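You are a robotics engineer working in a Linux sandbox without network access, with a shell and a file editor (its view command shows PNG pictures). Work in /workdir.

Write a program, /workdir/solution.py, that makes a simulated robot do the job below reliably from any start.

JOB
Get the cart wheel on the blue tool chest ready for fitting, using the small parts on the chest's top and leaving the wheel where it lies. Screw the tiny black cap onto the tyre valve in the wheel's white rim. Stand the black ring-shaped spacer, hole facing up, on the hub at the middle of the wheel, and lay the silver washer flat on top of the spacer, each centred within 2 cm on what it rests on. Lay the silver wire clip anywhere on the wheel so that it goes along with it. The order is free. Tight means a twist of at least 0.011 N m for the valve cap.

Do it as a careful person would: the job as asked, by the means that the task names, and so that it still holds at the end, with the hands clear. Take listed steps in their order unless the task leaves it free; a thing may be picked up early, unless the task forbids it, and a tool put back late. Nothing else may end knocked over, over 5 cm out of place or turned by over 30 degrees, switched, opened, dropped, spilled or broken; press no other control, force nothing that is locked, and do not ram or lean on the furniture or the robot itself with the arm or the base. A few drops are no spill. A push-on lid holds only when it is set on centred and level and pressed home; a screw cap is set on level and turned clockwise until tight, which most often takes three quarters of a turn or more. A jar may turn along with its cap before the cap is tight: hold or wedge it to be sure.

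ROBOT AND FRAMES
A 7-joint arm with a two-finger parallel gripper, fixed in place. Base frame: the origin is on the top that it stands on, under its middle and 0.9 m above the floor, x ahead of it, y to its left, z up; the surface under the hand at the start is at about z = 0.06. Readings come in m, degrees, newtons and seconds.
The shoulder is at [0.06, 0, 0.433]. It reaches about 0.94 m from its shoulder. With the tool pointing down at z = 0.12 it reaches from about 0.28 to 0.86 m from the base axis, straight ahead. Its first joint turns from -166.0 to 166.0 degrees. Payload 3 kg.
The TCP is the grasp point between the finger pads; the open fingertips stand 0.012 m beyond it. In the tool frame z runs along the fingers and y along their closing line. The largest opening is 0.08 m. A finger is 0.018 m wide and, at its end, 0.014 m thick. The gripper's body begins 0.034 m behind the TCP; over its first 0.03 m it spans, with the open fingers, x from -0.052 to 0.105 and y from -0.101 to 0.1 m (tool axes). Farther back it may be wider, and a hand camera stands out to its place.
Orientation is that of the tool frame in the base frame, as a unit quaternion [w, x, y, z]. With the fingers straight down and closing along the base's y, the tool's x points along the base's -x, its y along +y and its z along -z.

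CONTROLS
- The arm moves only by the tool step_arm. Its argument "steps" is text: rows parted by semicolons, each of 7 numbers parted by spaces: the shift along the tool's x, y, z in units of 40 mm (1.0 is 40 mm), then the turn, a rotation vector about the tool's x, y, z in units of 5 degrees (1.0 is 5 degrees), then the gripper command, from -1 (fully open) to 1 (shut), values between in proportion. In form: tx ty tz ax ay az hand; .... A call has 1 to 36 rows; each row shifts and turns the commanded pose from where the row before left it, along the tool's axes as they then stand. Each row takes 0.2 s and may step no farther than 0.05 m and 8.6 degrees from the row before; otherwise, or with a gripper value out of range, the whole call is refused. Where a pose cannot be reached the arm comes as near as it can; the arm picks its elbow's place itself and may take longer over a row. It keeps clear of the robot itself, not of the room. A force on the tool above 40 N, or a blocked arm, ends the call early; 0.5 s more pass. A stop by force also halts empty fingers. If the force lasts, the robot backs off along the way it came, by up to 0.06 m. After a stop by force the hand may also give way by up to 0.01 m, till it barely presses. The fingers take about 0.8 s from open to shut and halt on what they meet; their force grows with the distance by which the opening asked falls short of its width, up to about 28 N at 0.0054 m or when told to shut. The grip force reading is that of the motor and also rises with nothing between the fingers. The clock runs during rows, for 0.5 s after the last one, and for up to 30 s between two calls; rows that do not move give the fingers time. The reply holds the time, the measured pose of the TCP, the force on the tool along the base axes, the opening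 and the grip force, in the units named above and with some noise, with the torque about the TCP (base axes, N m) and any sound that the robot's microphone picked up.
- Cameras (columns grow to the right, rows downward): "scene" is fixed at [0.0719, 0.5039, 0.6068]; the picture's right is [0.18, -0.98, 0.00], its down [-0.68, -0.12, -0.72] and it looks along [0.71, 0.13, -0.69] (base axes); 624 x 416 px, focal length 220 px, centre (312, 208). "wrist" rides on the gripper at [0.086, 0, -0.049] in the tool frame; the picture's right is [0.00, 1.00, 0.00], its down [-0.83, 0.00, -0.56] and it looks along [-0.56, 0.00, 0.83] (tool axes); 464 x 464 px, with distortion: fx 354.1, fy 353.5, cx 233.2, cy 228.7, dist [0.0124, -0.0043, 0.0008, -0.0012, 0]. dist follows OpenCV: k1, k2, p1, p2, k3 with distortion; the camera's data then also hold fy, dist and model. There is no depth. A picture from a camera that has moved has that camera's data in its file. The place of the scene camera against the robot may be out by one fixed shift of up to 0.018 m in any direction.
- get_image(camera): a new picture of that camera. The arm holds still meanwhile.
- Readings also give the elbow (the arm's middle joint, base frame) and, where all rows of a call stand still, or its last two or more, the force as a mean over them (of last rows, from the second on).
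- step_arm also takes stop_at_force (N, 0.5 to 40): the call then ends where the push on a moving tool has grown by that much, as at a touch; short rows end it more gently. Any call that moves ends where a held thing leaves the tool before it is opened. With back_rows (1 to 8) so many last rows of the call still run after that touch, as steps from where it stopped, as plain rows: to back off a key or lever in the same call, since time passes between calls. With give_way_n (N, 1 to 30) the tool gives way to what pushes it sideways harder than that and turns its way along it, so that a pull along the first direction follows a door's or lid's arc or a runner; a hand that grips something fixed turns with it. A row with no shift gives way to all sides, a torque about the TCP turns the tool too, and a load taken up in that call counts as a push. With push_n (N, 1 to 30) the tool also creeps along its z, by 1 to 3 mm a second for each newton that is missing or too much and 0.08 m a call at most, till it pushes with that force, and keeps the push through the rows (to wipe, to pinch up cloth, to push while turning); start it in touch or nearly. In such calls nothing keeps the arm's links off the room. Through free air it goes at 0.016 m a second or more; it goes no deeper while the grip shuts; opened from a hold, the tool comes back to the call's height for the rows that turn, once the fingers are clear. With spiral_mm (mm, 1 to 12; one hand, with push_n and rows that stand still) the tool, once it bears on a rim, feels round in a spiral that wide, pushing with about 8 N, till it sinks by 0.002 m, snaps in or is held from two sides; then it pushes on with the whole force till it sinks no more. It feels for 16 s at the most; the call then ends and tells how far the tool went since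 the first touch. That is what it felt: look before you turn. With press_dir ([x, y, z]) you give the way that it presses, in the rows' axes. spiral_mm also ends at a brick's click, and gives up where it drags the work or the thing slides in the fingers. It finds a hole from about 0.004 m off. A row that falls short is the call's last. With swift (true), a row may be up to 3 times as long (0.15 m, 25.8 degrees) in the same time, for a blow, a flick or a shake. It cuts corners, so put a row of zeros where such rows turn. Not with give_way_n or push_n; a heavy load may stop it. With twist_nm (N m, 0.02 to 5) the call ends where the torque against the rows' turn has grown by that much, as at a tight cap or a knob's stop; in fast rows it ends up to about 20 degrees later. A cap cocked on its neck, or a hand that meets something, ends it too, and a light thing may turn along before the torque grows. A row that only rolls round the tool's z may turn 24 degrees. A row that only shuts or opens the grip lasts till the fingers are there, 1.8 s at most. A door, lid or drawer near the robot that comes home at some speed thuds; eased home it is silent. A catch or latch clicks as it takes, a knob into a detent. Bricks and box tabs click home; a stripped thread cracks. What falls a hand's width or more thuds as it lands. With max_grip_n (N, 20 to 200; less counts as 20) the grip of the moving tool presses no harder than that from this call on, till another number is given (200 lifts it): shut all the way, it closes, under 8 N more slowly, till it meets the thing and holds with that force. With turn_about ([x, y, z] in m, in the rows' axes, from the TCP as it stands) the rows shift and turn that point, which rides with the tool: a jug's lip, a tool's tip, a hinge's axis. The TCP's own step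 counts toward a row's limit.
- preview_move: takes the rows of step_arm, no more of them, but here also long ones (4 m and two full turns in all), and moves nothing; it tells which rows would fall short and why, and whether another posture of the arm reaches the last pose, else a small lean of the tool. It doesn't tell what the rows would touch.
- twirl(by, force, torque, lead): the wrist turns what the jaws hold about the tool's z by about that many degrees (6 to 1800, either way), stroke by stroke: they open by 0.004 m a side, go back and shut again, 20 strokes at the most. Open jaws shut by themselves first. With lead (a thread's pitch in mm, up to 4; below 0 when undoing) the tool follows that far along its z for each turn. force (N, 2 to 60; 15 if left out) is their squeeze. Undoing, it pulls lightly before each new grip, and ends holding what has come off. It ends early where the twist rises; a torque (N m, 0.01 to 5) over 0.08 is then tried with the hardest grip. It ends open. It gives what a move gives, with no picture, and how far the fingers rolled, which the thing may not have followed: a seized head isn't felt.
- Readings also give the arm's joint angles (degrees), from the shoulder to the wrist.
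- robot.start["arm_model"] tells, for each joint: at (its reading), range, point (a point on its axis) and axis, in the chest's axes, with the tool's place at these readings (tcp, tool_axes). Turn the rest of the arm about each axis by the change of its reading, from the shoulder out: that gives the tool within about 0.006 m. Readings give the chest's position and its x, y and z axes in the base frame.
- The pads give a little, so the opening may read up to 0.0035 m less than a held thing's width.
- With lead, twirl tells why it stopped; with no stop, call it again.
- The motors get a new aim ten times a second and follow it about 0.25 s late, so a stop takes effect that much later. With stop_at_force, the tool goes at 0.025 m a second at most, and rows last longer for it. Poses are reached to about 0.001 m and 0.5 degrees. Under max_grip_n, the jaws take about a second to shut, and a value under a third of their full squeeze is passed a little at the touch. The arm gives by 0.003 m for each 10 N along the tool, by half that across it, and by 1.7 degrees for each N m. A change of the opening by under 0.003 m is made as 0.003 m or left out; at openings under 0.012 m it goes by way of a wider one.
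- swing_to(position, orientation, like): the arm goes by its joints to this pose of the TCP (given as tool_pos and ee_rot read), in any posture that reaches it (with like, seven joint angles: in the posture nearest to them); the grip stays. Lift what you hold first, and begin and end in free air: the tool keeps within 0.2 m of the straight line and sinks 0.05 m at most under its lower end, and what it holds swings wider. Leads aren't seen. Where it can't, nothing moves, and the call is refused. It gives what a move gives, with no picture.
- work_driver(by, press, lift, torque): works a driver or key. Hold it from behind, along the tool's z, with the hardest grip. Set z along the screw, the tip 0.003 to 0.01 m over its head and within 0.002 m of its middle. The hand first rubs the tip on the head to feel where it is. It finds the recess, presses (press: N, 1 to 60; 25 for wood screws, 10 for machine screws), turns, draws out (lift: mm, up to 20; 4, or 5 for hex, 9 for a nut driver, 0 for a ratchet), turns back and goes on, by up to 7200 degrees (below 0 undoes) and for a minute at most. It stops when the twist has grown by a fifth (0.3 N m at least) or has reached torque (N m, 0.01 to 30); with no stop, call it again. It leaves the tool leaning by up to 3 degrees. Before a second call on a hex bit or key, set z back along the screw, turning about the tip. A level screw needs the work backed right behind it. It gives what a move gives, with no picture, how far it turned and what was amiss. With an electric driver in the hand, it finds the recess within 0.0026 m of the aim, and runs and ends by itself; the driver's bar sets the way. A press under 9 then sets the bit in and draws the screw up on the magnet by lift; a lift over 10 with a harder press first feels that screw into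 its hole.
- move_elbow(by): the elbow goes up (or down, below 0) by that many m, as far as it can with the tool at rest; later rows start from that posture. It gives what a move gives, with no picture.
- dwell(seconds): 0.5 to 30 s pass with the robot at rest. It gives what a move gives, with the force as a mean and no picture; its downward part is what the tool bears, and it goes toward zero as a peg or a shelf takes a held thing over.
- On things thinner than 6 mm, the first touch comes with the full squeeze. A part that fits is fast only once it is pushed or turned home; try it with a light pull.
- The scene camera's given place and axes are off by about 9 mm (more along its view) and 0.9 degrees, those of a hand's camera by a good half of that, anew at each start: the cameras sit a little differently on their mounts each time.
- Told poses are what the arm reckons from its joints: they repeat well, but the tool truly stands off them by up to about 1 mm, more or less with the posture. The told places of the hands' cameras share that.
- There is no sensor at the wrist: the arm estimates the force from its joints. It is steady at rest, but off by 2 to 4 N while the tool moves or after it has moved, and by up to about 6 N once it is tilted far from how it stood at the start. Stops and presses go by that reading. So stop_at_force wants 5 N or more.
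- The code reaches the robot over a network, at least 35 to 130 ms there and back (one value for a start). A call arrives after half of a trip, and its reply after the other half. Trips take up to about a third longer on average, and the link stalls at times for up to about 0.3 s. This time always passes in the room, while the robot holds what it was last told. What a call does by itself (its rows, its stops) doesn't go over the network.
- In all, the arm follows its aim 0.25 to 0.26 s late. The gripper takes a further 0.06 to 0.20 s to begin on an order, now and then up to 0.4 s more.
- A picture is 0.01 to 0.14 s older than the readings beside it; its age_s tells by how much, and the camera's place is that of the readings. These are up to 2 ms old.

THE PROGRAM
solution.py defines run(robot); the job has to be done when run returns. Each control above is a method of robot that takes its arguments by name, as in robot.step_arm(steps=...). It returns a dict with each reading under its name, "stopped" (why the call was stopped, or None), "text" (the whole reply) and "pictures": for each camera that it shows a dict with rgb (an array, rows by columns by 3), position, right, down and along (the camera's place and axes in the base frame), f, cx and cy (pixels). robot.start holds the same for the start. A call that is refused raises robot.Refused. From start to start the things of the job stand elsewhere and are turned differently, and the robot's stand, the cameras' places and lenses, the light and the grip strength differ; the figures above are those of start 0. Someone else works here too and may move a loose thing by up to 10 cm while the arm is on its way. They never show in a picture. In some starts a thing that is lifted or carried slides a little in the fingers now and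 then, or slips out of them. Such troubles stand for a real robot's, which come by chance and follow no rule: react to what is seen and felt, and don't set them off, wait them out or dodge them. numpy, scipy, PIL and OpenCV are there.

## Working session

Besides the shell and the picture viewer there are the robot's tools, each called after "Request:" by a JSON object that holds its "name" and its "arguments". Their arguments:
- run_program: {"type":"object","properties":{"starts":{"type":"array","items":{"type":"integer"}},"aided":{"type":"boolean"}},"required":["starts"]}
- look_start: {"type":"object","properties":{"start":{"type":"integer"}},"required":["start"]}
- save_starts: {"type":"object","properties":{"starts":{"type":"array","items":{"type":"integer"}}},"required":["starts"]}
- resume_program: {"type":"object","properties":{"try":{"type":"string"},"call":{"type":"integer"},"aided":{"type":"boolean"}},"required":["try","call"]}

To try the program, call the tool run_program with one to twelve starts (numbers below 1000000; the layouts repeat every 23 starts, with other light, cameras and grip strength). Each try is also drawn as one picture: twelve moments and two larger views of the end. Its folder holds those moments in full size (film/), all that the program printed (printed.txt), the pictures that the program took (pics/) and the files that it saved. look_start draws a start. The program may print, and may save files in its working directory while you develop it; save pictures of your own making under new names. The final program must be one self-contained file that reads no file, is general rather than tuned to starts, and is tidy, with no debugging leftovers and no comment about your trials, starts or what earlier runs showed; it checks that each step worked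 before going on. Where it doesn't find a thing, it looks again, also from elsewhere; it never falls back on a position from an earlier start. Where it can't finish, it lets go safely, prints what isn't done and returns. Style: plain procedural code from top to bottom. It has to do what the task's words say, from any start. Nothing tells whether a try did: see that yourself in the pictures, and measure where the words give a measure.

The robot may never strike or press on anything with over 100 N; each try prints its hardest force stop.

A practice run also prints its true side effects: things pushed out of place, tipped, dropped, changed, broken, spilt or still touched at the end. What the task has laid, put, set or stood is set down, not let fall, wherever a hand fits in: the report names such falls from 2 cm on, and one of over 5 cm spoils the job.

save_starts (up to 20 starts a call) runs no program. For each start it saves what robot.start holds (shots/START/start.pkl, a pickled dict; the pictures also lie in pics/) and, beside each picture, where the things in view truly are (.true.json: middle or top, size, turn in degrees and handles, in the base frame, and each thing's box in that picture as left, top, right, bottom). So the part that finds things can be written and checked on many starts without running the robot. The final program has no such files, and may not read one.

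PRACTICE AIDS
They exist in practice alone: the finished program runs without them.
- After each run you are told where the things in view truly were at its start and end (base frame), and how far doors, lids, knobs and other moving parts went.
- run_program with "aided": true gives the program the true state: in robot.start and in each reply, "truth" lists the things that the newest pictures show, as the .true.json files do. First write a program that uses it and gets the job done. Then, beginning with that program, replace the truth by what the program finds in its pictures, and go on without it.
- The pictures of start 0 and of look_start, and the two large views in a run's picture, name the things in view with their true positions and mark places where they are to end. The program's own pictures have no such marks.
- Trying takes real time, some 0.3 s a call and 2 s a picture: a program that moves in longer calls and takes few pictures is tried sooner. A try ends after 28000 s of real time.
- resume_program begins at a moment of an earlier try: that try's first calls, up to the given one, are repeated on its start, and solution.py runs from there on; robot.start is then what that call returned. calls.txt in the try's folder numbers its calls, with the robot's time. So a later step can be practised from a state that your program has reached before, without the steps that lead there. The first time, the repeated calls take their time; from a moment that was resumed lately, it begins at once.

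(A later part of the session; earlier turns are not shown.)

```bash
cd /workdir; ls; cat dev/build.sh; cat dev/p1_core.py
```

```text
dev
dev_old1
dev_old2
pics
runs
shots
solution.py
start0
viz
#!/bin/sh
# build.sh dbg|final
cd /workdir
if [ "$1" = final ]; then cat dev/p1_core.py dev/p2_wheel.py dev/p3_parts.py dev/p4_plan.py dev/p5_job.py | grep -v '# DEBUG' > solution.py
else cat dev/p1_core.py dev/p2_wheel.py dev/p3_parts.py dev/p4_plan.py dev/p5_job.py dev/dbg.py $2 > solution.py; fi
python -m py_compile solution.py && rm -rf __pycache__ && wc -l solution.py
"""Get the cart wheel ready for fitting: valve cap, spacer, washer and wire clip.

Lengths are in metres and angles in degrees, in the base frame. A pose of the hand is
[x, y, z, yaw, tilt]: yaw is the heading that the hand camera looks toward, and tilt leans the
fingers toward that heading. The dict `s` holds all that is known during a run. A part is a dict
with its kind, the point on the ground under its middle (pos), the way it rests (stance) and the
heading of its length (angle).
"""
import itertools

import cv2
import numpy as np
from scipy.ndimage import gaussian_filter1d, maximum_filter1d
from scipy.optimize import least_squares
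from scipy.spatial.transform import Rotation

# The robot.
SHOULDER = np.array([0.06, 0.0, 0.433])
ARM_LENGTH = 0.7194                     # shoulder to wrist centre, stretched
WRIST_BACK, WRIST_ASIDE = 0.207, 0.088  # wrist centre, from the TCP
TURNS = (-110, 205)                     # yaws that the last joint allows, from the arm's heading
TIP, PAD = 0.0125, 0.009                # fingertips beyond the TCP; half a finger's width
FINGER = ((TIP, 0.0, 0.014), (-0.010, 0.0, 0.016), (-0.034, 0.012, 0.040))   # z, inner y, outer y
CAMERA_AT = np.array([0.086, 0.0, -0.049])
CAMERA_ALONG = np.array([-0.562, 0.0, 0.827])

# The chest and the wheel; heights are above the chest's top.
NOMINAL_TOP = 0.06
MAT_HALF, LIP_W, LIP_H = np.array([0.332, 0.221]), 0.008, 0.010
CLEAR_H = 0.15                          # with the TCP this high the hand clears everything
HOVER = 0.10                            # height of the last look before a grasp
TYRE_R, TYRE_H, CREST_R = 0.166, 0.085, 0.12
RIM_R, RIM_H = 0.0823, 0.0732
HUB_R, HUB_H, BORE_R = 0.0163, 0.082, 0.0087
VALVE_OFFSET, VALVE_H, VALVE_R = 0.052, 0.0725, 0.006
WHEEL_SHAPE = 0.001 * np.array([        # radius and height, from the hub over the dish to the tread
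    (16.3, 82), (16.4, 47), (75, 47), (78, 72), (90, 76.8), (100, 81.7), (110, 85), (135, 85),
    (141, 81.5), (151, 74), (159, 68), (166, 55), (166.1, 0)]).T

# The small parts.
RADIUS = {'cap': 0.00475, 'spacer': 0.012, 'washer': 0.015, 'clip': 0.0065}   # clip: half its waist
HEIGHT = {'cap': 0.012, 'spacer': 0.022, 'washer': 0.002, 'clip': 0.0026}
FLAT = ('washer', 'clip')               # these are silver; the others are black
HOLE_R = 0.0084                         # of the spacer and of the washer
CLIP_WIRE = 0.001 * np.array([          # from the middle of its waist
    (-21.3, -5.3), (17.0, -5.1), (23.4, -3.1), (26.2, 2.4), (23.3, 7.9), (16.7, 7.9), (9.4, -0.2),
    (7.5, -0.2), (5.0, 2.8), (-1.8, 5.3), (-12.0, 4.4), (-19.8, 9.2)])

UP = np.array([0.0, 0.0, 1.0])
RISE = np.array([0.0, 0.0, 1.0, 0.0, 0.0])


class Failed(Exception):
    """A step could not be carried out."""


# ---------------------------------------------------------------- moving

def heading(angle):
    return np.array([np.cos(np.radians(angle)), np.sin(np.radians(angle)), 0.0])


def bearing(vector):
    return np.degrees(np.arctan2(vector[1], vector[0]))


def azimuth(point):
    return bearing(point[:2] - SHOULDER[:2])


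def gap(a, b):
    """Level distance between points."""
    return np.linalg.norm(a[..., :2] - b[..., :2], axis=-1)


def at_height(point, z):
    return np.array([point[0], point[1], z])


def attitude(yaw, tilt):
    return Rotation.from_euler('ZY', [yaw, 180.0 - tilt], degrees=True).as_matrix()


def on_hand(pose, points):
    """Where points that are given in the tool's axes lie at this pose."""
    return pose[:3] + points @ attitude(*pose[3:]).T


def pose_for(tool_point, point, yaw, tilt):
    """The pose that brings a point of the tool to a point in the room."""
    return np.r_[point - attitude(yaw, tilt) @ tool_point, yaw, tilt]


def tool_frame(s):
    w, x, y, z = s['reading']['ee_rot']
    return np.array(s['reading']['tool_pos']), Rotation.from_quat([x, y, z, w]).as_matrix()


def hand_pose(s):
    """The present pose, its yaw unwrapped the way that the last joint is wound."""
    pos, axes = tool_frame(s)
    wound = azimuth(pos) - s['reading']['joint angles'][6]
    yaw = wound + (bearing(axes[:, 1]) - 90.0 - wound + 180.0) % 360.0 - 180.0
    return np.r_[pos, yaw, np.degrees(np.arctan2(axes[:, 2] @ heading(yaw), -axes[2, 2]))]


def command(s, name, **arguments):
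    s['reading'] = getattr(s['robot'], name)(**arguments)
    return s['reading']


def send_rows(s, rows, **options):
    hand = np.clip(1.0 - s['opening'] / 0.04, -1.0, 1.0)
    steps = '; '.join(' '.join('%.5f' % v for v in [*row, hand]) for row in rows)
    return command(s, 'step_arm', steps=steps, **options)


def move(s, *poses, step=0.04, **options):
    """Go through these poses in straight lines. Returns why the move was stopped, or None."""
    pos, axes = s['aim'] or tool_frame(s)
    last, rows = np.r_[pos, hand_pose(s)[3:]], []
    for pose in poses:
        count = np.ceil(max(np.linalg.norm((pose - last)[:3]) / step, np.linalg.norm((pose - last)[3:]) / 7.5, 1))
        for last in np.linspace(last, pose, int(count) + 1)[1:]:
            after = attitude(*last[3:])
            turn = Rotation.from_matrix(axes.T @ after).as_rotvec(degrees=True)
            rows.append([*(axes.T @ (last[:3] - pos) / 0.04), *(turn / 5.0)])
            pos, axes = last[:3], after
    for first in range(0, len(rows), 36):
        reading = send_rows(s, rows[first:first + 36], **options)
        stopped = reading['stopped'] or next((key for key in reading if key.startswith('out of reach')), None)
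        if stopped:
            s['aim'] = None
            return stopped
    # The rows add up on the commanded pose, which is tracked and kept near the measured one.
    reached, reached_axes = tool_frame(s)
    lag = Rotation.from_matrix(axes.T @ reached_axes).as_rotvec()
    s['aim'] = (pos + 0.3 * (reached - pos), axes @ Rotation.from_rotvec(0.3 * lag).as_matrix())
    return None


def go(s, *poses, **options):
    """A move that has to arrive."""
    stopped = move(s, *poses, **options)
    if stopped:
        raise Failed('a move was ' + stopped.split(';')[0])


def set_opening(s, opening, **options):
    s['opening'] = opening
    send_rows(s, [[0.0] * 6], **options)


def reach_left(pose):
    """How much farther the arm could stretch with the hand in this pose."""
    along = attitude(*pose[3:])[:, 2]
    back = pose[:3] - WRIST_BACK * along - SHOULDER
    return ARM_LENGTH - np.hypot(back @ along, np.linalg.norm(np.cross(back, along)) - WRIST_ASIDE)


def within_reach(pose, spare):
    """The pose, drawn toward the robot till the arm has this much reach to spare."""
    for _ in range(60):
        if reach_left(pose) < spare:
            pose = pose - 0.005 * np.r_[heading(azimuth(pose)), 0.0, 0.0]
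    return pose


def travel(s, pose):
    """Go to a pose through free air: up, across and down, turning well within reach."""
    here = hand_pose(s)
    swing = np.linalg.norm((pose - here)[3:])
    if gap(here, pose) < 0.015 and swing < 6:
        return go(s, pose)
    start, end = (p + max(s['top'] + CLEAR_H - p[2], 0.0) * RISE for p in (here, pose))
    across = [within_reach(p, 0.01) for p in np.linspace(start, end, int(swing / 21) + 2)[1:-1]]
    return go(s, start, *across, end, pose)


# ---------------------------------------------------------------- cameras

def make_view(picture, mount=np.zeros(6)):
    """A picture freed of lens distortion; 'tone' is its log brightness, NaN where nothing is seen."""
    lens = np.array([[picture['f'], 0.0, picture['cx']],
                     [0.0, picture.get('fy', picture['f']), picture['cy']], [0.0, 0.0, 1.0]])
    maps = cv2.initUndistortRectifyMap(lens, np.array(picture.get('dist', np.zeros(5)), float), None, lens,
                                       picture['rgb'].shape[1::-1], cv2.CV_32FC1)
    rgb = cv2.remap(picture['rgb'], *maps, cv2.INTER_CUBIC, borderMode=cv2.BORDER_REPLICATE).astype(np.float32)
    view = {'rgb': rgb, 'tone': np.log(cv2.GaussianBlur(rgb.mean(axis=2), (0, 0), 0.7) + 10), 'lens': lens,
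            'told_origin': np.array(picture['position'], float),
            'told_axes': np.column_stack([picture[k] for k in ('right', 'down', 'along')])}
    return remount(view, mount)


def remount(view, mount):
    """The view with the camera's mounting error (a shift and a turn) applied."""
    return dict(view, origin=view['told_origin'] + view['told_axes'] @ mount[:3],
                axes=view['told_axes'] @ Rotation.from_rotvec(mount[3:]).as_matrix())


def blank(view, points):
    """The view without the convex solid that these points span."""
    ahead = points[(points - view['origin']) @ view['axes'][:, 2] > 0.015]
    if len(ahead) < 3:
        return view
    outline = cv2.convexHull(project(view, ahead).round().astype(np.int32))
    return dict(view, tone=cv2.fillConvexPoly(view['tone'].copy(), outline, np.nan))


def look(s):
    """A view from the hand camera, without the fingers."""
    view = make_view(s['robot'].get_image(camera='wrist')['pictures']['wrist'], s['mount'])
    half = s['reading']['gripper_width'] / 2
    for side in (-1, 1):
        for ends in zip(FINGER, FINGER[1:]):
            corners = [(x, side * (half + y), z + 0.0015) for z, inner, outer in ends
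                       for y in (inner - 0.001, outer + 0.002) for x in (-0.012, 0.012)]
            view = blank(view, on_hand(hand_pose(s), np.array(corners)))
    return view


def look_at(s, point, turn, tilt, distance):
    """A view of a point; `turn` is the yaw counted from the heading of the arm."""
    pose = pose_for(CAMERA_AT + distance * CAMERA_ALONG, point, azimuth(point) + turn, tilt)
    travel(s, within_reach(pose, 0.015))
    return look(s)


def project(view, points):
    rays = (points - view['origin']).astype(np.float32) @ (view['axes'] @ view['lens'].T).astype(np.float32)
    return rays[..., :2] / np.maximum(rays[..., 2:], 1e-4)


def on_level(view, pixels, z):
    """Where the rays through these pixels meet the level plane at height z."""
    rays = np.column_stack([pixels, np.ones(len(pixels))]) @ (view['axes'] @ np.linalg.inv(view['lens'])).T
    return view['origin'] + rays * ((z - view['origin'][2]) / rays[:, 2])[:, None]


def sample(image, pixels):
    """The image's values at these pixels, NaN outside it."""
    table = np.clip(pixels, -9, 9999).astype(np.float32).reshape(-1, pixels.shape[-2], 2)
    return cv2.remap(image, table, None, cv2.INTER_LINEAR, borderValue=np.nan).reshape(pixels.shape[:-1])


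def tone_at(view, points):
    return sample(view['tone'], project(view, points))


def level_grid(centre, half, cell):
    ticks = cell * np.arange(-round(half / cell), round(half / cell) + 1)
    x, y = np.meshgrid(centre[0] + ticks, centre[1] + ticks)
    return np.stack([x, y, np.full_like(x, centre[2])], axis=-1)


def arc(radius, z, angles):
    angles = np.radians(angles)
    return np.column_stack([radius * np.cos(angles), radius * np.sin(angles), z + 0 * angles])


def ring(centre, radius, count):
    return centre + arc(radius, 0.0, np.arange(count) * 360 / count)


def circle_edge(view, centre, radius, sign, span, count):
    """Pixels of the edge found within `span` pixels of a level circle's image.

    sign is 1 where the picture gets brighter outward and -1 where it gets darker.
    """
    guess = project(view, ring(centre, radius, count))
    normal = (np.roll(guess, -1, axis=0) - np.roll(guess, 1, axis=0))[:, ::-1] * [1, -1]
    normal /= np.linalg.norm(normal, axis=1, keepdims=True) + 1e-9
    normal *= np.sign(np.sum((guess - guess.mean(axis=0)) * normal))
    offsets = np.arange(-span - 2, span + 2.1, 0.25)
    profile = np.exp(sample(view['tone'], guess[:, None] + offsets[:, None] * normal[:, None]))
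    slope = np.nan_to_num(4 * sign * gaussian_filter1d(profile, 2, axis=1, order=1, mode='nearest')[:, 8:-8])
    best = np.clip(slope.argmax(axis=1), 1, slope.shape[1] - 2)
    before, peak, after = (slope[np.arange(count), best + k] for k in (-1, 0, 1))
    fine = 0.125 * (after - before) / np.maximum(2 * peak - before - after, 1e-6)
    found = guess + (offsets[8:-8][best] + np.clip(fine, -0.25, 0.25))[:, None] * normal
    return found[(peak >= np.maximum(before, after)) & (before * after > 0) & (peak > max(1.5, np.median(peak) / 4))]


def fit_circle(view, centre, radius, sign, spans, count=96):
    """Fit a level circle to an edge; returns its centre and the share of its edge that fits."""
    for span in spans:
        edge = circle_edge(view, centre, radius, sign, span, count)
        if len(edge) < count / 4:
            return centre, 0.0
        points = on_level(view, edge, centre[2])[:, :2]
        fit = least_squares(lambda c: np.linalg.norm(points - c[:2], axis=1) - c[2], [*centre[:2], radius],
                            loss='cauchy', f_scale=0.0002 * span, x_scale=0.001)
        centre, radius = at_height(fit.x, centre[2]), fit.x[2]
    return centre, np.sum(np.abs(fit.fun) < 0.001) / count


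def contrasts(view, pattern, places, softness):
    """How well each pair of a pattern holds at these places, from -1 to 1.

    A pattern is two arrays of points: those of the first should look lighter than their partners.
    """
    light, dark = (tone_at(view, places + points) for points in pattern)
    return np.nan_to_num(np.tanh((light - dark) / softness))


def best_shift(view, pattern, centre, half, cell, softness=0.25):
    """Slide a pattern over a level square; returns the best place and its score."""
    places = level_grid(centre, half, cell).reshape(-1, 1, 3)
    score = contrasts(view, pattern, places, softness).mean(axis=1)
    weight = np.clip(score - score.max() + 0.04 * abs(score.max()) + 1e-6, 0.0, None)
    weight *= np.linalg.norm(places[:, 0] - places[score.argmax(), 0], axis=1) < 3.1 * cell
    return at_height(weight @ places[:, 0] / weight.sum(), centre[2]), float(score.max())
```

```bash
cd /workdir; cat dev/p2_wheel.py
```

```text
# ---------------------------------------------------------------- the wheel

def rim_candidates(view, top):
    """Places within reach where a white disc lies in a black ring: (contrast, centre), best first."""
    cell = 0.004
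    grid = level_grid([0.2, 0.0, top + RIM_H + 0.005], 0.8, cell)
    image = cv2.GaussianBlur(tone_at(view, grid), (5, 5), 1.2)
    steps = []
    for angle in range(0, 360, 22):
        shifted = [np.roll(image, -np.round(r / cell * heading(angle)[1::-1]).astype(int), (0, 1))
                   for r in (0.035, 0.066, 0.100, 0.125)]
        steps.append((shifted[0] + shifted[1]) / 2 - np.maximum(shifted[2], shifted[3]))
    steps = np.sort(np.nan_to_num(steps), axis=0)
    score = cv2.GaussianBlur(steps[2:9].mean(axis=0), (0, 0), 1.0)
    distance = gap(grid, SHOULDER)
    peaks = (score == cv2.dilate(score, np.ones((31, 31), np.uint8))) & (score > 0.25)
    peaks &= (distance > 0.25) & (distance < 0.75)
    found = [(float(c), at_height(p, top + RIM_H)) for c, p in zip(score[peaks], grid[peaks])]
    return sorted(found, key=lambda item: -item[0])


def fit_rim(view, guess):
    """The rim's centre in a view that shows most of it, or None."""
    near = [c for _, c in rim_candidates(view, guess[2] - RIM_H) if gap(c, guess) < 0.2]
    if not near:
        return None
    edge = (ring(np.zeros(3), RIM_R - 0.005, 48), ring(np.zeros(3), RIM_R + 0.005, 48))
    centre = best_shift(view, edge, near[0], 0.04, 0.003)[0]
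    centre, share = fit_circle(view, centre, RIM_R, -1, (16, 8, 4))
    return centre if share > 0.5 else None


def find_wheel(s):
    """Bring the hand camera over the wheel and return the rim's centre and that view."""
    views = [make_view(picture) for picture in s['robot'].start['pictures'].values()]
    s['scene'] = make_view(s['robot'].start['pictures']['scene'])
    post = at_height(hand_pose(s), 0.42)
    tried = []
    for turn in (0, -60, 60, 120, 180, None):
        found = [item for view in views for item in rim_candidates(view, NOMINAL_TOP)]
        found = [item for item in found if all(gap(item[1], place) > 0.08 for place in tried)]
        for contrast, place in sorted(found, key=lambda item: -item[0])[:2]:
            if contrast < 0.7 and turn is not None:
                break
            tried.append(place)
            for _ in range(2):
                view = look_at(s, place, 0, -25, 0.27)
                centre = fit_rim(view, place)
                if centre is None:
                    break
                if gap(centre, place) < 0.06:
                    return centre, view
                place = centre
        if turn is not None:
            travel(s, np.r_[post, azimuth(post) + turn, 5])
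            s['scene'] = make_view(s['robot'].get_image(camera='scene')['pictures']['scene'])
            views += [s['scene'], look(s)]
    raise Failed('the wheel was not found')


def adjust_mount(views, centre):
    """Solve for the camera's mounting error and the rim's centre from several views of the wheel."""
    unknown = np.r_[np.zeros(6), centre]
    circles = ((RIM_R, 0.0, -1, 120), (BORE_R, HUB_H - RIM_H, 1, 36))
    for span in (30, 12, 5, 3):
        edges = [(view, radius, rise, circle_edge(remount(view, unknown[:6]), unknown[6:] + rise * UP,
                                                  radius, sign, span, count))
                 for view in views for radius, rise, sign, count in circles[:1 if span > 12 else 2]]

        def misfit(u):
            return np.concatenate([u[:6] * [0.05, 0.05, 0.05, 0.02, 0.02, 0.02]] + [
                np.linalg.norm(on_level(remount(view, u[:6]), edge, u[8] + rise)[:, :2] - u[6:8], axis=1) - radius
                for view, radius, rise, edge in edges if len(edge)])
        fit = least_squares(misfit, unknown, loss='cauchy', f_scale=0.0001 * span, x_scale=0.001)
        unknown = fit.x
    return unknown[:6], unknown[6:], np.sum(np.abs(fit.fun) < 0.0007) / (156 * len(views))


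def valve_bearing(views, wheel):
    """The direction from the hub to the valve's black stem, and how clearly it stands out."""
    angles = np.arange(0, 360, 0.25)
    darkness = []
    for view in views:
        feet = ring(wheel, VALVE_OFFSET, len(angles))
        aside = np.cross(feet - view['origin'], UP)
        aside /= np.linalg.norm(aside, axis=1, keepdims=True)
        stem = feet[:, None] + np.array([0.056, 0.058, 0.060, 0.062])[:, None] * UP
        levels = [tone_at(view, stem + offset * aside[:, None]).mean(axis=1)
                  for offset in (-0.0060, -0.0028, 0.0, 0.0028, 0.0060)]
        contrast = np.minimum(levels[0], levels[4]) - np.max(levels[1:4], axis=0)
        darkness.append(np.nan_to_num(contrast).clip(0))
    score = gaussian_filter1d(np.mean(darkness, axis=0), 4, mode='wrap')
    return angles[score.argmax()], score.max()


def valve_tip(s):
    return s['wheel'] + VALVE_OFFSET * heading(s['valve_angle']) + VALVE_H * UP


def measure_wheel(s):
    """Find the wheel and its valve, and calibrate the hand camera on it."""
    for _ in range(3):
        centre, view = find_wheel(s)
        views = [look_at(s, centre, *pose) for pose in ((0, -34, 0.22), (-60, 0, 0.19), (0, 0, 0.18),
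                                                        (90, 0, 0.19), (180, 0, 0.18), (180, -15, 0.25))]
        mount, centre, share = adjust_mount(views, centre)
        wheel = centre - RIM_H * UP
        angle, contrast = valve_bearing([remount(view, mount) for view in views], wheel)
        if share > 0.6 and contrast > 0.3:
            s.update(mount=mount, wheel=wheel, top=wheel[2], valve_angle=angle)
            return [remount(view, mount) for view in views]
    raise Failed('the wheel could not be measured')


# ---------------------------------------------------------------- the chest

def blue_ridges(view, grid, cell):
    """How much bluer than its surroundings each point of the grid is."""
    blue = np.log((view['rgb'][..., 2] + 12) / (view['rgb'][..., 0] + 12))
    image = sample(cv2.GaussianBlur(blue, (0, 0), 0.8), project(view, grid))
    seen = np.isfinite(tone_at(view, grid))
    size = 2 * int(0.02 / cell) + 1
    ridge = cv2.morphologyEx(np.where(seen, image, 9.0), cv2.MORPH_TOPHAT, np.ones((size, size), np.uint8))
    return np.clip(ridge - 0.08, 0.0, 0.3) * seen, seen


def lip_points(chest, count=160):
    """Points along the middle of the chest's lip; chest is (x, y, heading)."""
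    along = np.linspace(-1, 1, count // 4)
    one = np.ones_like(along)
    square = np.vstack([np.c_[along, one], np.c_[along, -one], np.c_[one, along], np.c_[-one, along]])
    axes = np.array([heading(chest[2]), heading(chest[2] + 90)])[:, :2]
    return chest[:2] + square * (MAT_HALF + LIP_W / 2) @ axes


def on_chest(chest, points):
    """Points in the chest's own axes."""
    axes = np.array([heading(chest[2]), heading(chest[2] + 90)])[:, :2]
    return (np.asarray(points)[..., :2] - chest[:2]) @ axes.T


def inside_lip(chest, points):
    """How far inside the lip the points lie."""
    return np.min(MAT_HALF - np.abs(on_chest(chest, points)), axis=-1)


def fit_chest(s, views, guess=None):
    """Fit the rectangle of the blue lip around the wheel; returns (x, y, heading) and its support."""
    cell, half = (0.005 if guess is None else 0.002), 0.75
    grid = level_grid(s['wheel'] + 0.7 * LIP_H * UP, half, cell)
    maps = [blue_ridges(view, grid, cell) for view in views]
    ridge = sum(m[0] for m in maps) / np.maximum(sum(m[1].astype(np.float32) for m in maps), 1)
    if guess is None:
        stages = [(0.012, (0.27, 0.15), 0.01, 90, 3), (0.006, (0.02, 0.02), 0.004, 3, 1)]
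        guess = np.r_[s['wheel'][:2], 0.0]
    else:
        stages = [(0.006, (0.048, 0.048), 0.006, 4, 1), (0.003, (0.006, 0.006), 0.001, 1, 0.2)]
    for blur, spans, step, swing, swing_step in stages:
        smooth = cv2.GaussianBlur(ridge, (0, 0), blur / cell)
        shifts = np.stack(np.meshgrid(*[np.arange(-d, d + step / 2, step) for d in spans]), -1).reshape(-1, 2)
        options = []
        for angle in guess[2] + np.arange(-swing, swing + swing_step / 2, swing_step):
            centres = guess[:2] + shifts @ np.array([heading(angle), heading(angle + 90)])[:, :2]
            points = centres[:, None] + lip_points(np.array([0.0, 0.0, angle]))
            support = np.nan_to_num(sample(smooth, (points - grid[0, 0, :2]) / cell)).mean(axis=1)
            options.append((support.max(), np.r_[centres[support.argmax()], angle]))
        support, guess = max(options, key=lambda option: option[0])
    if on_chest(guess, s['wheel'])[0] > 0:
        guess[2] += 180.0
    return guess, support
```

```bash
cd /workdir; cat dev/p3_parts.py; cat dev/p4_plan.py
```

```text
# ---------------------------------------------------------------- the small parts


SPOT = {'cap': (13, 2, 8), 'spacer': (27, 5, 6), 'washer': (9, 8, 4), 'clip': (5, 8, 3)}   # cells, cells, count
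SEARCH = {'cap': 0.012, 'spacer': 0.024, 'washer': 0.018, 'clip': 0.03}     # from a spot to a part's middle
LEAST_SCORE = {'cap': 0.52, 'spacer': 0.55, 'washer': 0.6, 'clip': 0.5}


def clip_wire(angle, flip, count=40):
    """Points along the clip's wire and the level normals there."""
    lengths = np.r_[0, np.cumsum(np.linalg.norm(np.diff(CLIP_WIRE, axis=0), axis=1))]
    along = np.linspace(0.001, lengths[-1] - 0.001, count)
    wire = np.column_stack([np.interp(along, lengths, CLIP_WIRE[:, k]) for k in (0, 1)]) * [1, flip]
    wire = wire @ np.array([heading(angle), heading(angle + 90)])
    normal = np.cross(np.gradient(wire, axis=0), UP)
    return wire, normal / np.linalg.norm(normal, axis=1, keepdims=True)


def outline(part):
    """Level discs that cover a part: their centres and their radius."""
    if part['kind'] == 'clip':
        return part['pos'] + clip_wire(part['angle'], part['flip'], 20)[0], 0.002
    return part['pos'][None], np.hypot(RADIUS[part['kind']], HEIGHT[part['kind']] / 2 * (part['stance'] == 'lying'))


def stature(part):
    return 2 * RADIUS[part['kind']] if part['stance'] == 'lying' else HEIGHT[part['kind']]


def part_pattern(view, part, blur):
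    """Light and dark points on either side of a part's edges, `blur` metres from them."""
    kind = part['kind']
    radius, height = RADIUS[kind], HEIGHT[kind]
    sight = view['origin'] - part['pos']
    around = np.arange(0, 360, 15)
    hole = (arc(HOLE_R + blur, height, around), arc(HOLE_R - blur, height, around))
    if kind == 'clip':
        wire, normal = clip_wire(part['angle'], part['flip'])
        wire = wire + height / 2 * UP
        pairs = [(wire, wire + side * (height / 2 + 1.3 * blur) * normal) for side in (-1, 1)]
    elif kind == 'washer':
        pairs = [hole, (arc(radius - blur, height, around), arc(radius + blur, height / 2, around))]
    else:
        # A black cylinder: its side is darker than both its top and the ground.
        near, far = bearing(sight) + np.linspace(-70, 70, 9), bearing(sight) + np.linspace(90, 270, 6)
        levels, flanks = np.repeat(np.linspace(0.05, 0.7, 5) * height, 2), bearing(sight) + np.tile([-90, 90], 5)
        flat = radius if kind == 'spacer' else radius - 0.00075
        pairs = [(arc(flat - blur, height, near), arc(radius + blur, height - 2 * (radius - flat), near))]
        if kind == 'spacer':
            pairs += [hole, (arc(radius + 0.008, 0.0, near), arc(HOLE_R - 1.5 * blur, height, near + 180))]
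        else:
            pairs += [(arc(flat - blur, height, far), arc(flat + blur, height, far))]
        if kind == 'cap' or np.hypot(*sight[:2]) > 0.3 * sight[2]:
            pairs += [(arc(radius + blur, levels, flanks), arc(radius - blur, levels, flanks)),
                      (arc(radius + 1.3 * blur, 0.0, near), arc(radius - 1.3 * blur, 0.0, near))]
    return tuple(np.vstack(points) for points in zip(*pairs))


def match_part(view, kind, place, half):
    """The best fit of a kind of part within `half` metres of a place on a level surface."""
    pixel = np.linalg.norm(view['origin'] - place) / view['lens'][0, 0]
    blur = max(1.6 * pixel, 0.0007)
    soft = dict(view, tone=cv2.GaussianBlur(view['tone'], (0, 0), max(0.0008 / pixel, 0.3)))
    part = {'kind': kind, 'pos': place, 'stance': 'upright', 'angle': 0.0, 'flip': 1}
    stages = [(soft, max(blur, 0.0015), half, 0.0015, range(0, 360, 9)),
              (view, blur, 0.0024, 0.0006, range(-6, 7, 3)), (view, blur, 0.0008, 0.0002, range(-2, 3))]
    for seen, offset, span, cell, turns in stages:
        trials = [part]
        if kind == 'clip':
            flips = (-1, 1) if seen is soft else (part['flip'],)
            trials = [dict(part, angle=part['angle'] + turn, flip=flip) for turn in turns for flip in flips]
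        fits = [best_shift(seen, part_pattern(view, trial, offset), part['pos'], span, cell, 0.6) for trial in trials]
        best = np.argmax([score for _, score in fits])
        part = dict(trials[best], pos=fits[best][0])
    held = np.sort(contrasts(view, part_pattern(view, part, blur), part['pos'], 0.25))
    score = held[:len(held) // 2].mean() if kind in FLAT else held.mean()
    if kind == 'cap':
        eye, turns = bearing(view['origin'] - place), np.linspace(-165, 165, 12)
        ground = arc(0.01, HEIGHT[kind] * (abs(turns) > 90), eye + turns)
        side = arc(RADIUS[kind], HEIGHT[kind] / 2, eye + turns / 4)
        score = min(score, np.percentile(contrasts(view, (ground, side), part['pos'], 0.15), 30))
    return dict(part, score=float(score))


def spots(view, grid, kind):
    """The places on a level grid where something as small and as light or dark as this part shows."""
    width, spread, count = SPOT[kind]
    tone = tone_at(view, grid)
    seen = np.isfinite(tone)
    image = np.where(seen, tone if kind in FLAT else -tone, 9.0)
    excess = cv2.morphologyEx(image, cv2.MORPH_TOPHAT, np.ones((width, width), np.uint8))
    strength = cv2.GaussianBlur(np.clip(excess - 0.1, 0.0, 0.5) * seen, (0, 0), spread)
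    peaks = (strength == cv2.dilate(strength, np.ones((15, 15), np.uint8))) & (strength > 0.015)
    return grid[peaks][np.argsort(-strength[peaks])[:count]]


def parts_on_mat(s, view, kinds):
    """The parts of these kinds that a view shows on the chest's mat."""
    tyre = ((0.0, 0.135), (0.02, 0.169), (0.07, 0.169), (TYRE_H, 0.14))
    view = blank(view, np.vstack([ring(s['wheel'] + z * UP, radius, 72) for z, radius in tyre]))
    rows, columns = np.indices(view['tone'].shape)
    for z in (0.0, LIP_H):
        ground = on_level(view, np.column_stack([columns.ravel(), rows.ravel()]), s['top'] + z)
        view['tone'] = np.where(inside_lip(s['chest'], ground).reshape(rows.shape) > 0.002, view['tone'], np.nan)
    grid = level_grid(at_height(s['chest'], s['top']), 0.41, 0.0015)
    found = {}
    for kind in (k for k in ('washer', 'spacer', 'clip', 'cap') if k in kinds):
        for place in spots(view, grid, kind):
            part = match_part(view, kind, place, SEARCH[kind])
            if part['score'] > found.get(kind, {'score': LEAST_SCORE[kind]})['score']:
                found[kind] = part
            if part['score'] > 0.9:
                break
        if kind in found:
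            centres, radius = outline(found[kind])
            view = blank(view, np.vstack([ring(centre + z * UP, radius + 0.002, 16)
                                          for centre in centres for z in (0.0, HEIGHT[kind])]))
    return found


# ---------------------------------------------------------------- room for the hand

def hand_points(opening):
    """Points on the fingers, and on the gripper's body, its camera and the wrist, in the tool's axes."""
    fingers = [(x, side * (opening / 2 + y), z) for side in (-1, 1) for z, inner, outer in FINGER
               for y in np.linspace(inner, outer, 4) for x in np.linspace(-PAD, PAD, 5)]
    palm = itertools.product(np.linspace(-0.032, 0.032, 5), np.linspace(-0.102, 0.102, 15), (-0.034, -0.064))
    spine = [(x, y, z) for y in np.linspace(-0.03, 0.03, 5) for x, z in (
        (-0.052, -0.085), (-0.052, -0.064), (-0.052, -0.044), (-0.042, -0.044), (0.046, -0.05), (0.06, -0.05),
        (0.075, -0.034), (0.09, -0.045), (0.105, -0.056), (0.105, -0.08))]
    return np.array(fingers), np.vstack([list(palm), spine, ring(-0.1 * UP, 0.055, 12), ring(-0.16 * UP, 0.115, 24)])


def skyline(s, points, margin, kind):
    """The height of whatever stands within a margin of these points, the part of this kind apart."""
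    radial = gap(points, s['wheel'])
    heights = [s['top'] + np.interp(radial + aside, *WHEEL_SHAPE) - abs(aside) for aside in (-margin, 0.0, margin)]
    heights.append(s['top'] + LIP_H * (inside_lip(s['chest'], points) < margin))
    posts = [(valve_tip(s)[None], VALVE_R, valve_tip(s)[2] + 0.006 * ('cap' in s['done']))]
    posts += [(*outline(part), part['pos'][2] + stature(part)) for part in s['parts'].values() if part['kind'] != kind]
    for centres, radius, top in posts:
        heights.append(np.where(gap(points[:, None], centres).min(axis=1) < radius + margin, top, -np.inf))
    return np.max(heights, axis=0)


def lift_needed(s, pose, points, margin, kind):
    """How much higher the hand has to be for these points of it to clear what stands around."""
    points = on_hand(pose, points)
    return np.max(skyline(s, points, margin, kind) - points[:, 2])


def fits(s, pose, opening, margin, kind):
    """Whether the hand can come down to this pose from above."""
    if not TURNS[0] <= pose[3] - azimuth(pose) <= TURNS[1]:
        return False
    if min(reach_left(pose), reach_left(pose + HOVER * RISE)) < 0.002 + margin:
        return False
    fingers, body = hand_points(opening)
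    return (lift_needed(s, pose, fingers, margin, kind) < 0.0005
            and lift_needed(s, pose, body, margin, kind) < -0.004)


def yaws_along(angle, place):
    """The yaws within the last joint's range that point along a line, either way."""
    return [yaw for yaw in angle % 180 + np.arange(-360, 361, 180) if TURNS[0] <= yaw - azimuth(place) <= TURNS[1]]


def grip_point(part, tilt, lift):
    """Where a part's pos is, in the tool's axes, with the pads centred on it and their lowest corner this high."""
    axes = attitude(0.0, tilt)
    pad = np.array(list(itertools.product(np.linspace(-PAD, PAD, 19), [0.0], np.linspace(-0.01, TIP, 24)))) @ axes.T
    foot = pad[:, 2].min() - lift
    touch = stature(part) / 2 + 0.001 if part['stance'] == 'lying' else stature(part)
    return axes.T @ at_height(pad[pad[:, 2] - foot < max(touch, lift + 0.001)].mean(axis=0), foot)


def plan_grasp(s, part, liked_turn):
    """The most upright grasp that reaches a part and leaves room round the hand, or None."""
    kind, away = part['kind'], azimuth(part['pos'])
    ways = [(away + turn, 2 * RADIUS[kind], 0) for turn in range(TURNS[0], TURNS[1], 10)]
    if kind == 'clip' or part['stance'] == 'lying':
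        length = 0.049 if kind == 'clip' else HEIGHT[kind]
        ways = [(yaw, width, cost) for turn, width, cost in ((0, 2 * RADIUS[kind], 0), (90, length, 30))
                for yaw in yaws_along(part['angle'] + turn, part['pos'])]
    lifts = [0.0] if kind in FLAT else [0.0015] if part['stance'] == 'lying' else [0.002, 0.45 * HEIGHT[kind]]
    options = itertools.product(ways, range(-48, 33, 2), lifts, (0.0, -0.006, 0.006),
                                ((0.006, 0.007, 0), (0.005, 0.004, 10), (0.003, 0.002, 25)))

    def cost(option):
        (yaw, _, way_cost), tilt, lift, shift, (_, _, squeeze_cost) = option
        return abs(tilt) + 0.03 * abs(yaw - away - liked_turn) + way_cost + 1000 * lift + 3000 * abs(shift) + squeeze_cost
    points = {(tilt, lift): grip_point(part, tilt, lift) for tilt in range(-48, 33, 2) for lift in lifts}
    for (yaw, width, _), tilt, lift, shift, (play, margin, _) in sorted(options, key=cost):
        point = points[tilt, lift] + shift * attitude(0.0, tilt)[0]
        pose = pose_for(point, part['pos'], yaw, tilt)
        if fits(s, pose, width + 2 * play, margin, kind):
            return {'part': part, 'pose': pose, 'point': point, 'width': width, 'opening': width + 2 * play}
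    return None


def plan_turn(s, part, margin):
    """A grasp from one side, and the tilt to the other side that gives a part a quarter turn; or None.

    The end that a lying part's angle points to goes up.
    """
    kind, lying = part['kind'], part['stance'] == 'lying'
    middle, opening = stature(part) / 2, 2 * RADIUS[kind] + 0.01
    yaws = yaws_along(part['angle'], part['pos']) if lying else azimuth(part['pos']) + np.arange(-100, 201, 15)
    for (back, front), yaw in itertools.product(((-48, 32), (-42, 26)), yaws):
        first, second = (front, back) if lying and heading(yaw) @ heading(part['angle']) < 0 else (back, front)
        lean = np.sin(np.radians(first))
        point = np.array([np.sign(lean) * max(PAD - (middle - 0.001) / abs(lean), 0.0), 0.0, TIP - 0.004 * (kind == 'spacer')])
        poses = [pose_for(point, part['pos'] + height * UP, yaw, tilt)
                 for height, tilt in ((middle, first), (middle + 0.008, 0.0), (middle + 0.004, second))]
        if all(fits(s, pose, opening, margin, kind) for pose in poses):
            return {'part': part, 'pose': poses[0], 'point': point, 'width': 2 * RADIUS[kind],
                    'opening': opening, 'second': second}
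    return None


def free_place(s, grasp):
    """The nearest clear place on the mat for a held part, and the hand's pose that sets it there.

    A part that has to be turned over gets a place and a heading that allow it.
    """
    part, (yaw, tilt) = grasp['part'], grasp['pose'][3:]
    places = level_grid(at_height(s['chest'], s['top']), 0.4, 0.02).reshape(-1, 3)
    clear = (skyline(s, places, 0.06, part['kind']) < s['top'] + 0.001) & (gap(places, SHOULDER) < 0.77)
    places = places[clear & (gap(places, SHOULDER) > 0.4)]
    for place in places[np.argsort(gap(places, part['pos']))]:
        for turn in (0, 30, -30, 60, -60, 90, -90, 135, -135, 180, -180):
            pose = pose_for(grasp['point'], place, yaw + turn, tilt)
            moved = dict(part, pos=place, angle=part['angle'] + turn)
            if fits(s, pose, grasp['opening'], 0.008, part['kind']) and (
                    part['stance'] == 'upright' or plan_turn(s, moved, 0.014)):
                return moved, pose
    raise Failed('there is no free place for it on the chest')


# ---------------------------------------------------------------- handling

def holding(s):
    return s['held'] is not None and abs(s['reading']['gripper_width'] - s['held']['width'] + 0.0015) < 0.003


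def lower(s, pose, beyond=0.004):
    """Go down to where a touch is expected, gently at the end; returns how far above it the touch came."""
    stopped = hand_pose(s)[2] > pose[2] + 0.007 and move(s, pose + 0.004 * RISE, step=0.005, stop_at_force=7)
    stopped = stopped or move(s, pose - beyond * RISE, step=0.0015, stop_at_force=5)
    if s['held'] and not holding(s):
        raise Failed('it slipped from the fingers')
    return hand_pose(s)[2] - pose[2] if stopped else None


def grip(s, grasp):
    """Come down round a part and close the fingers on it."""
    pose, kind = grasp['pose'], grasp['part']['kind']
    s['opening'] = grasp['opening']
    travel(s, pose + HOVER * RISE)
    go(s, pose + 0.003 * (kind in FLAT) * RISE, step=0.005, stop_at_force=8)
    if kind in FLAT:
        # The fingertips are on the ground once the hand stays behind its aim.
        for depth in (0.0015, 0.003, 0.0045):
            go(s, pose - depth * RISE, step=0.002)
            above = hand_pose(s)[2] - pose[2]
            if above + depth > 0.0012:
                break
        go(s, pose + above * RISE)
    set_opening(s, 0.0, max_grip_n=200 if kind in FLAT else 20)
    s['held'] = grasp
    note(s, 'gripped')  # DEBUG
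    if not holding(s):
        raise Failed('the fingers missed it')
    if kind not in FLAT:
        set_opening(s, 0.0, max_grip_n=200)


def carry(s, pose):
    """Take the held part to just above a pose, going no higher than the things on the way ask for."""
    grasp, start = s['held'], hand_pose(s)
    part = grasp['part']
    centres, radius = outline(part)
    load = (np.vstack([ring(centre, radius, 8) for centre in centres]) - grasp['pose'][:3]) @ attitude(*grasp['pose'][3:])
    points = np.vstack([*hand_points(grasp['width']), load])
    way = np.linspace(start, pose, 3 * int(max(gap(start, pose) / 0.03, abs(pose[3] - start[3]) / 7) + 1) + 1)
    way = np.array([within_reach(p, 0.002) for p in way])
    heights = maximum_filter1d([p[2] + lift_needed(s, p, points, 0.008, part['kind']) + 0.008 for p in way], 5)
    for i, j in itertools.combinations(range(len(way)), 2):
        heights[i:j + 1] = np.maximum(heights[i:j + 1], np.linspace(heights[i], heights[j], j - i + 1))
    way[:, 2] = heights
    go(s, *way[::3], step=0.045)
    if not holding(s):
        raise Failed('it slipped from the fingers')


def back_off(s):
    """Raise the hand clear of what it has just touched."""
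    pose = within_reach(hand_pose(s) + 0.03 * RISE, 0.001)
    if all(move(s, pose, step=0.01) for _ in range(3)):
        raise Failed('the hand is stuck')


def let_go(s):
    set_opening(s, s['reading']['gripper_width'] + 0.009)
    s['held'] = None
    back_off(s)


def set_down(s, pose):
    """Lower the held part till it rests, at about this pose of the hand, and let go."""
    touch = lower(s, pose, 0.005)
    note(s, 'touch %s' % touch)  # DEBUG
    if touch is None or touch > 0.012:
        raise Failed('it did not come to rest where it should')
    let_go(s)


def shift_to_mat(s):
    """Set the held part down at a free place on the mat."""
    moved, pose = free_place(s, s['held'])
    carry(s, pose)
    set_down(s, pose)
    s['parts'][moved['kind']] = moved


def turn_over(s, grasp):
    """Give a part a quarter turn: from lying to standing, or from upside down to lying."""
    part, (yaw, first), second = grasp['part'], grasp['pose'][3:], grasp['second']
    lying = part['stance'] == 'lying'
    turned = dict(part, stance='upright' if lying else 'lying', angle=yaw + 180 * (second < first))
    grip(s, grasp)
    pivot = part['pos'] + (stature(part) / 2 + 0.008) * UP
    go(s, *[pose_for(grasp['point'], pivot, yaw, tilt) for tilt in np.linspace(first, second, 13)])
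    set_down(s, pose_for(grasp['point'], part['pos'] + (stature(turned) / 2 + 0.001) * UP, yaw, second))
    s['parts'][part['kind']] = turned
```

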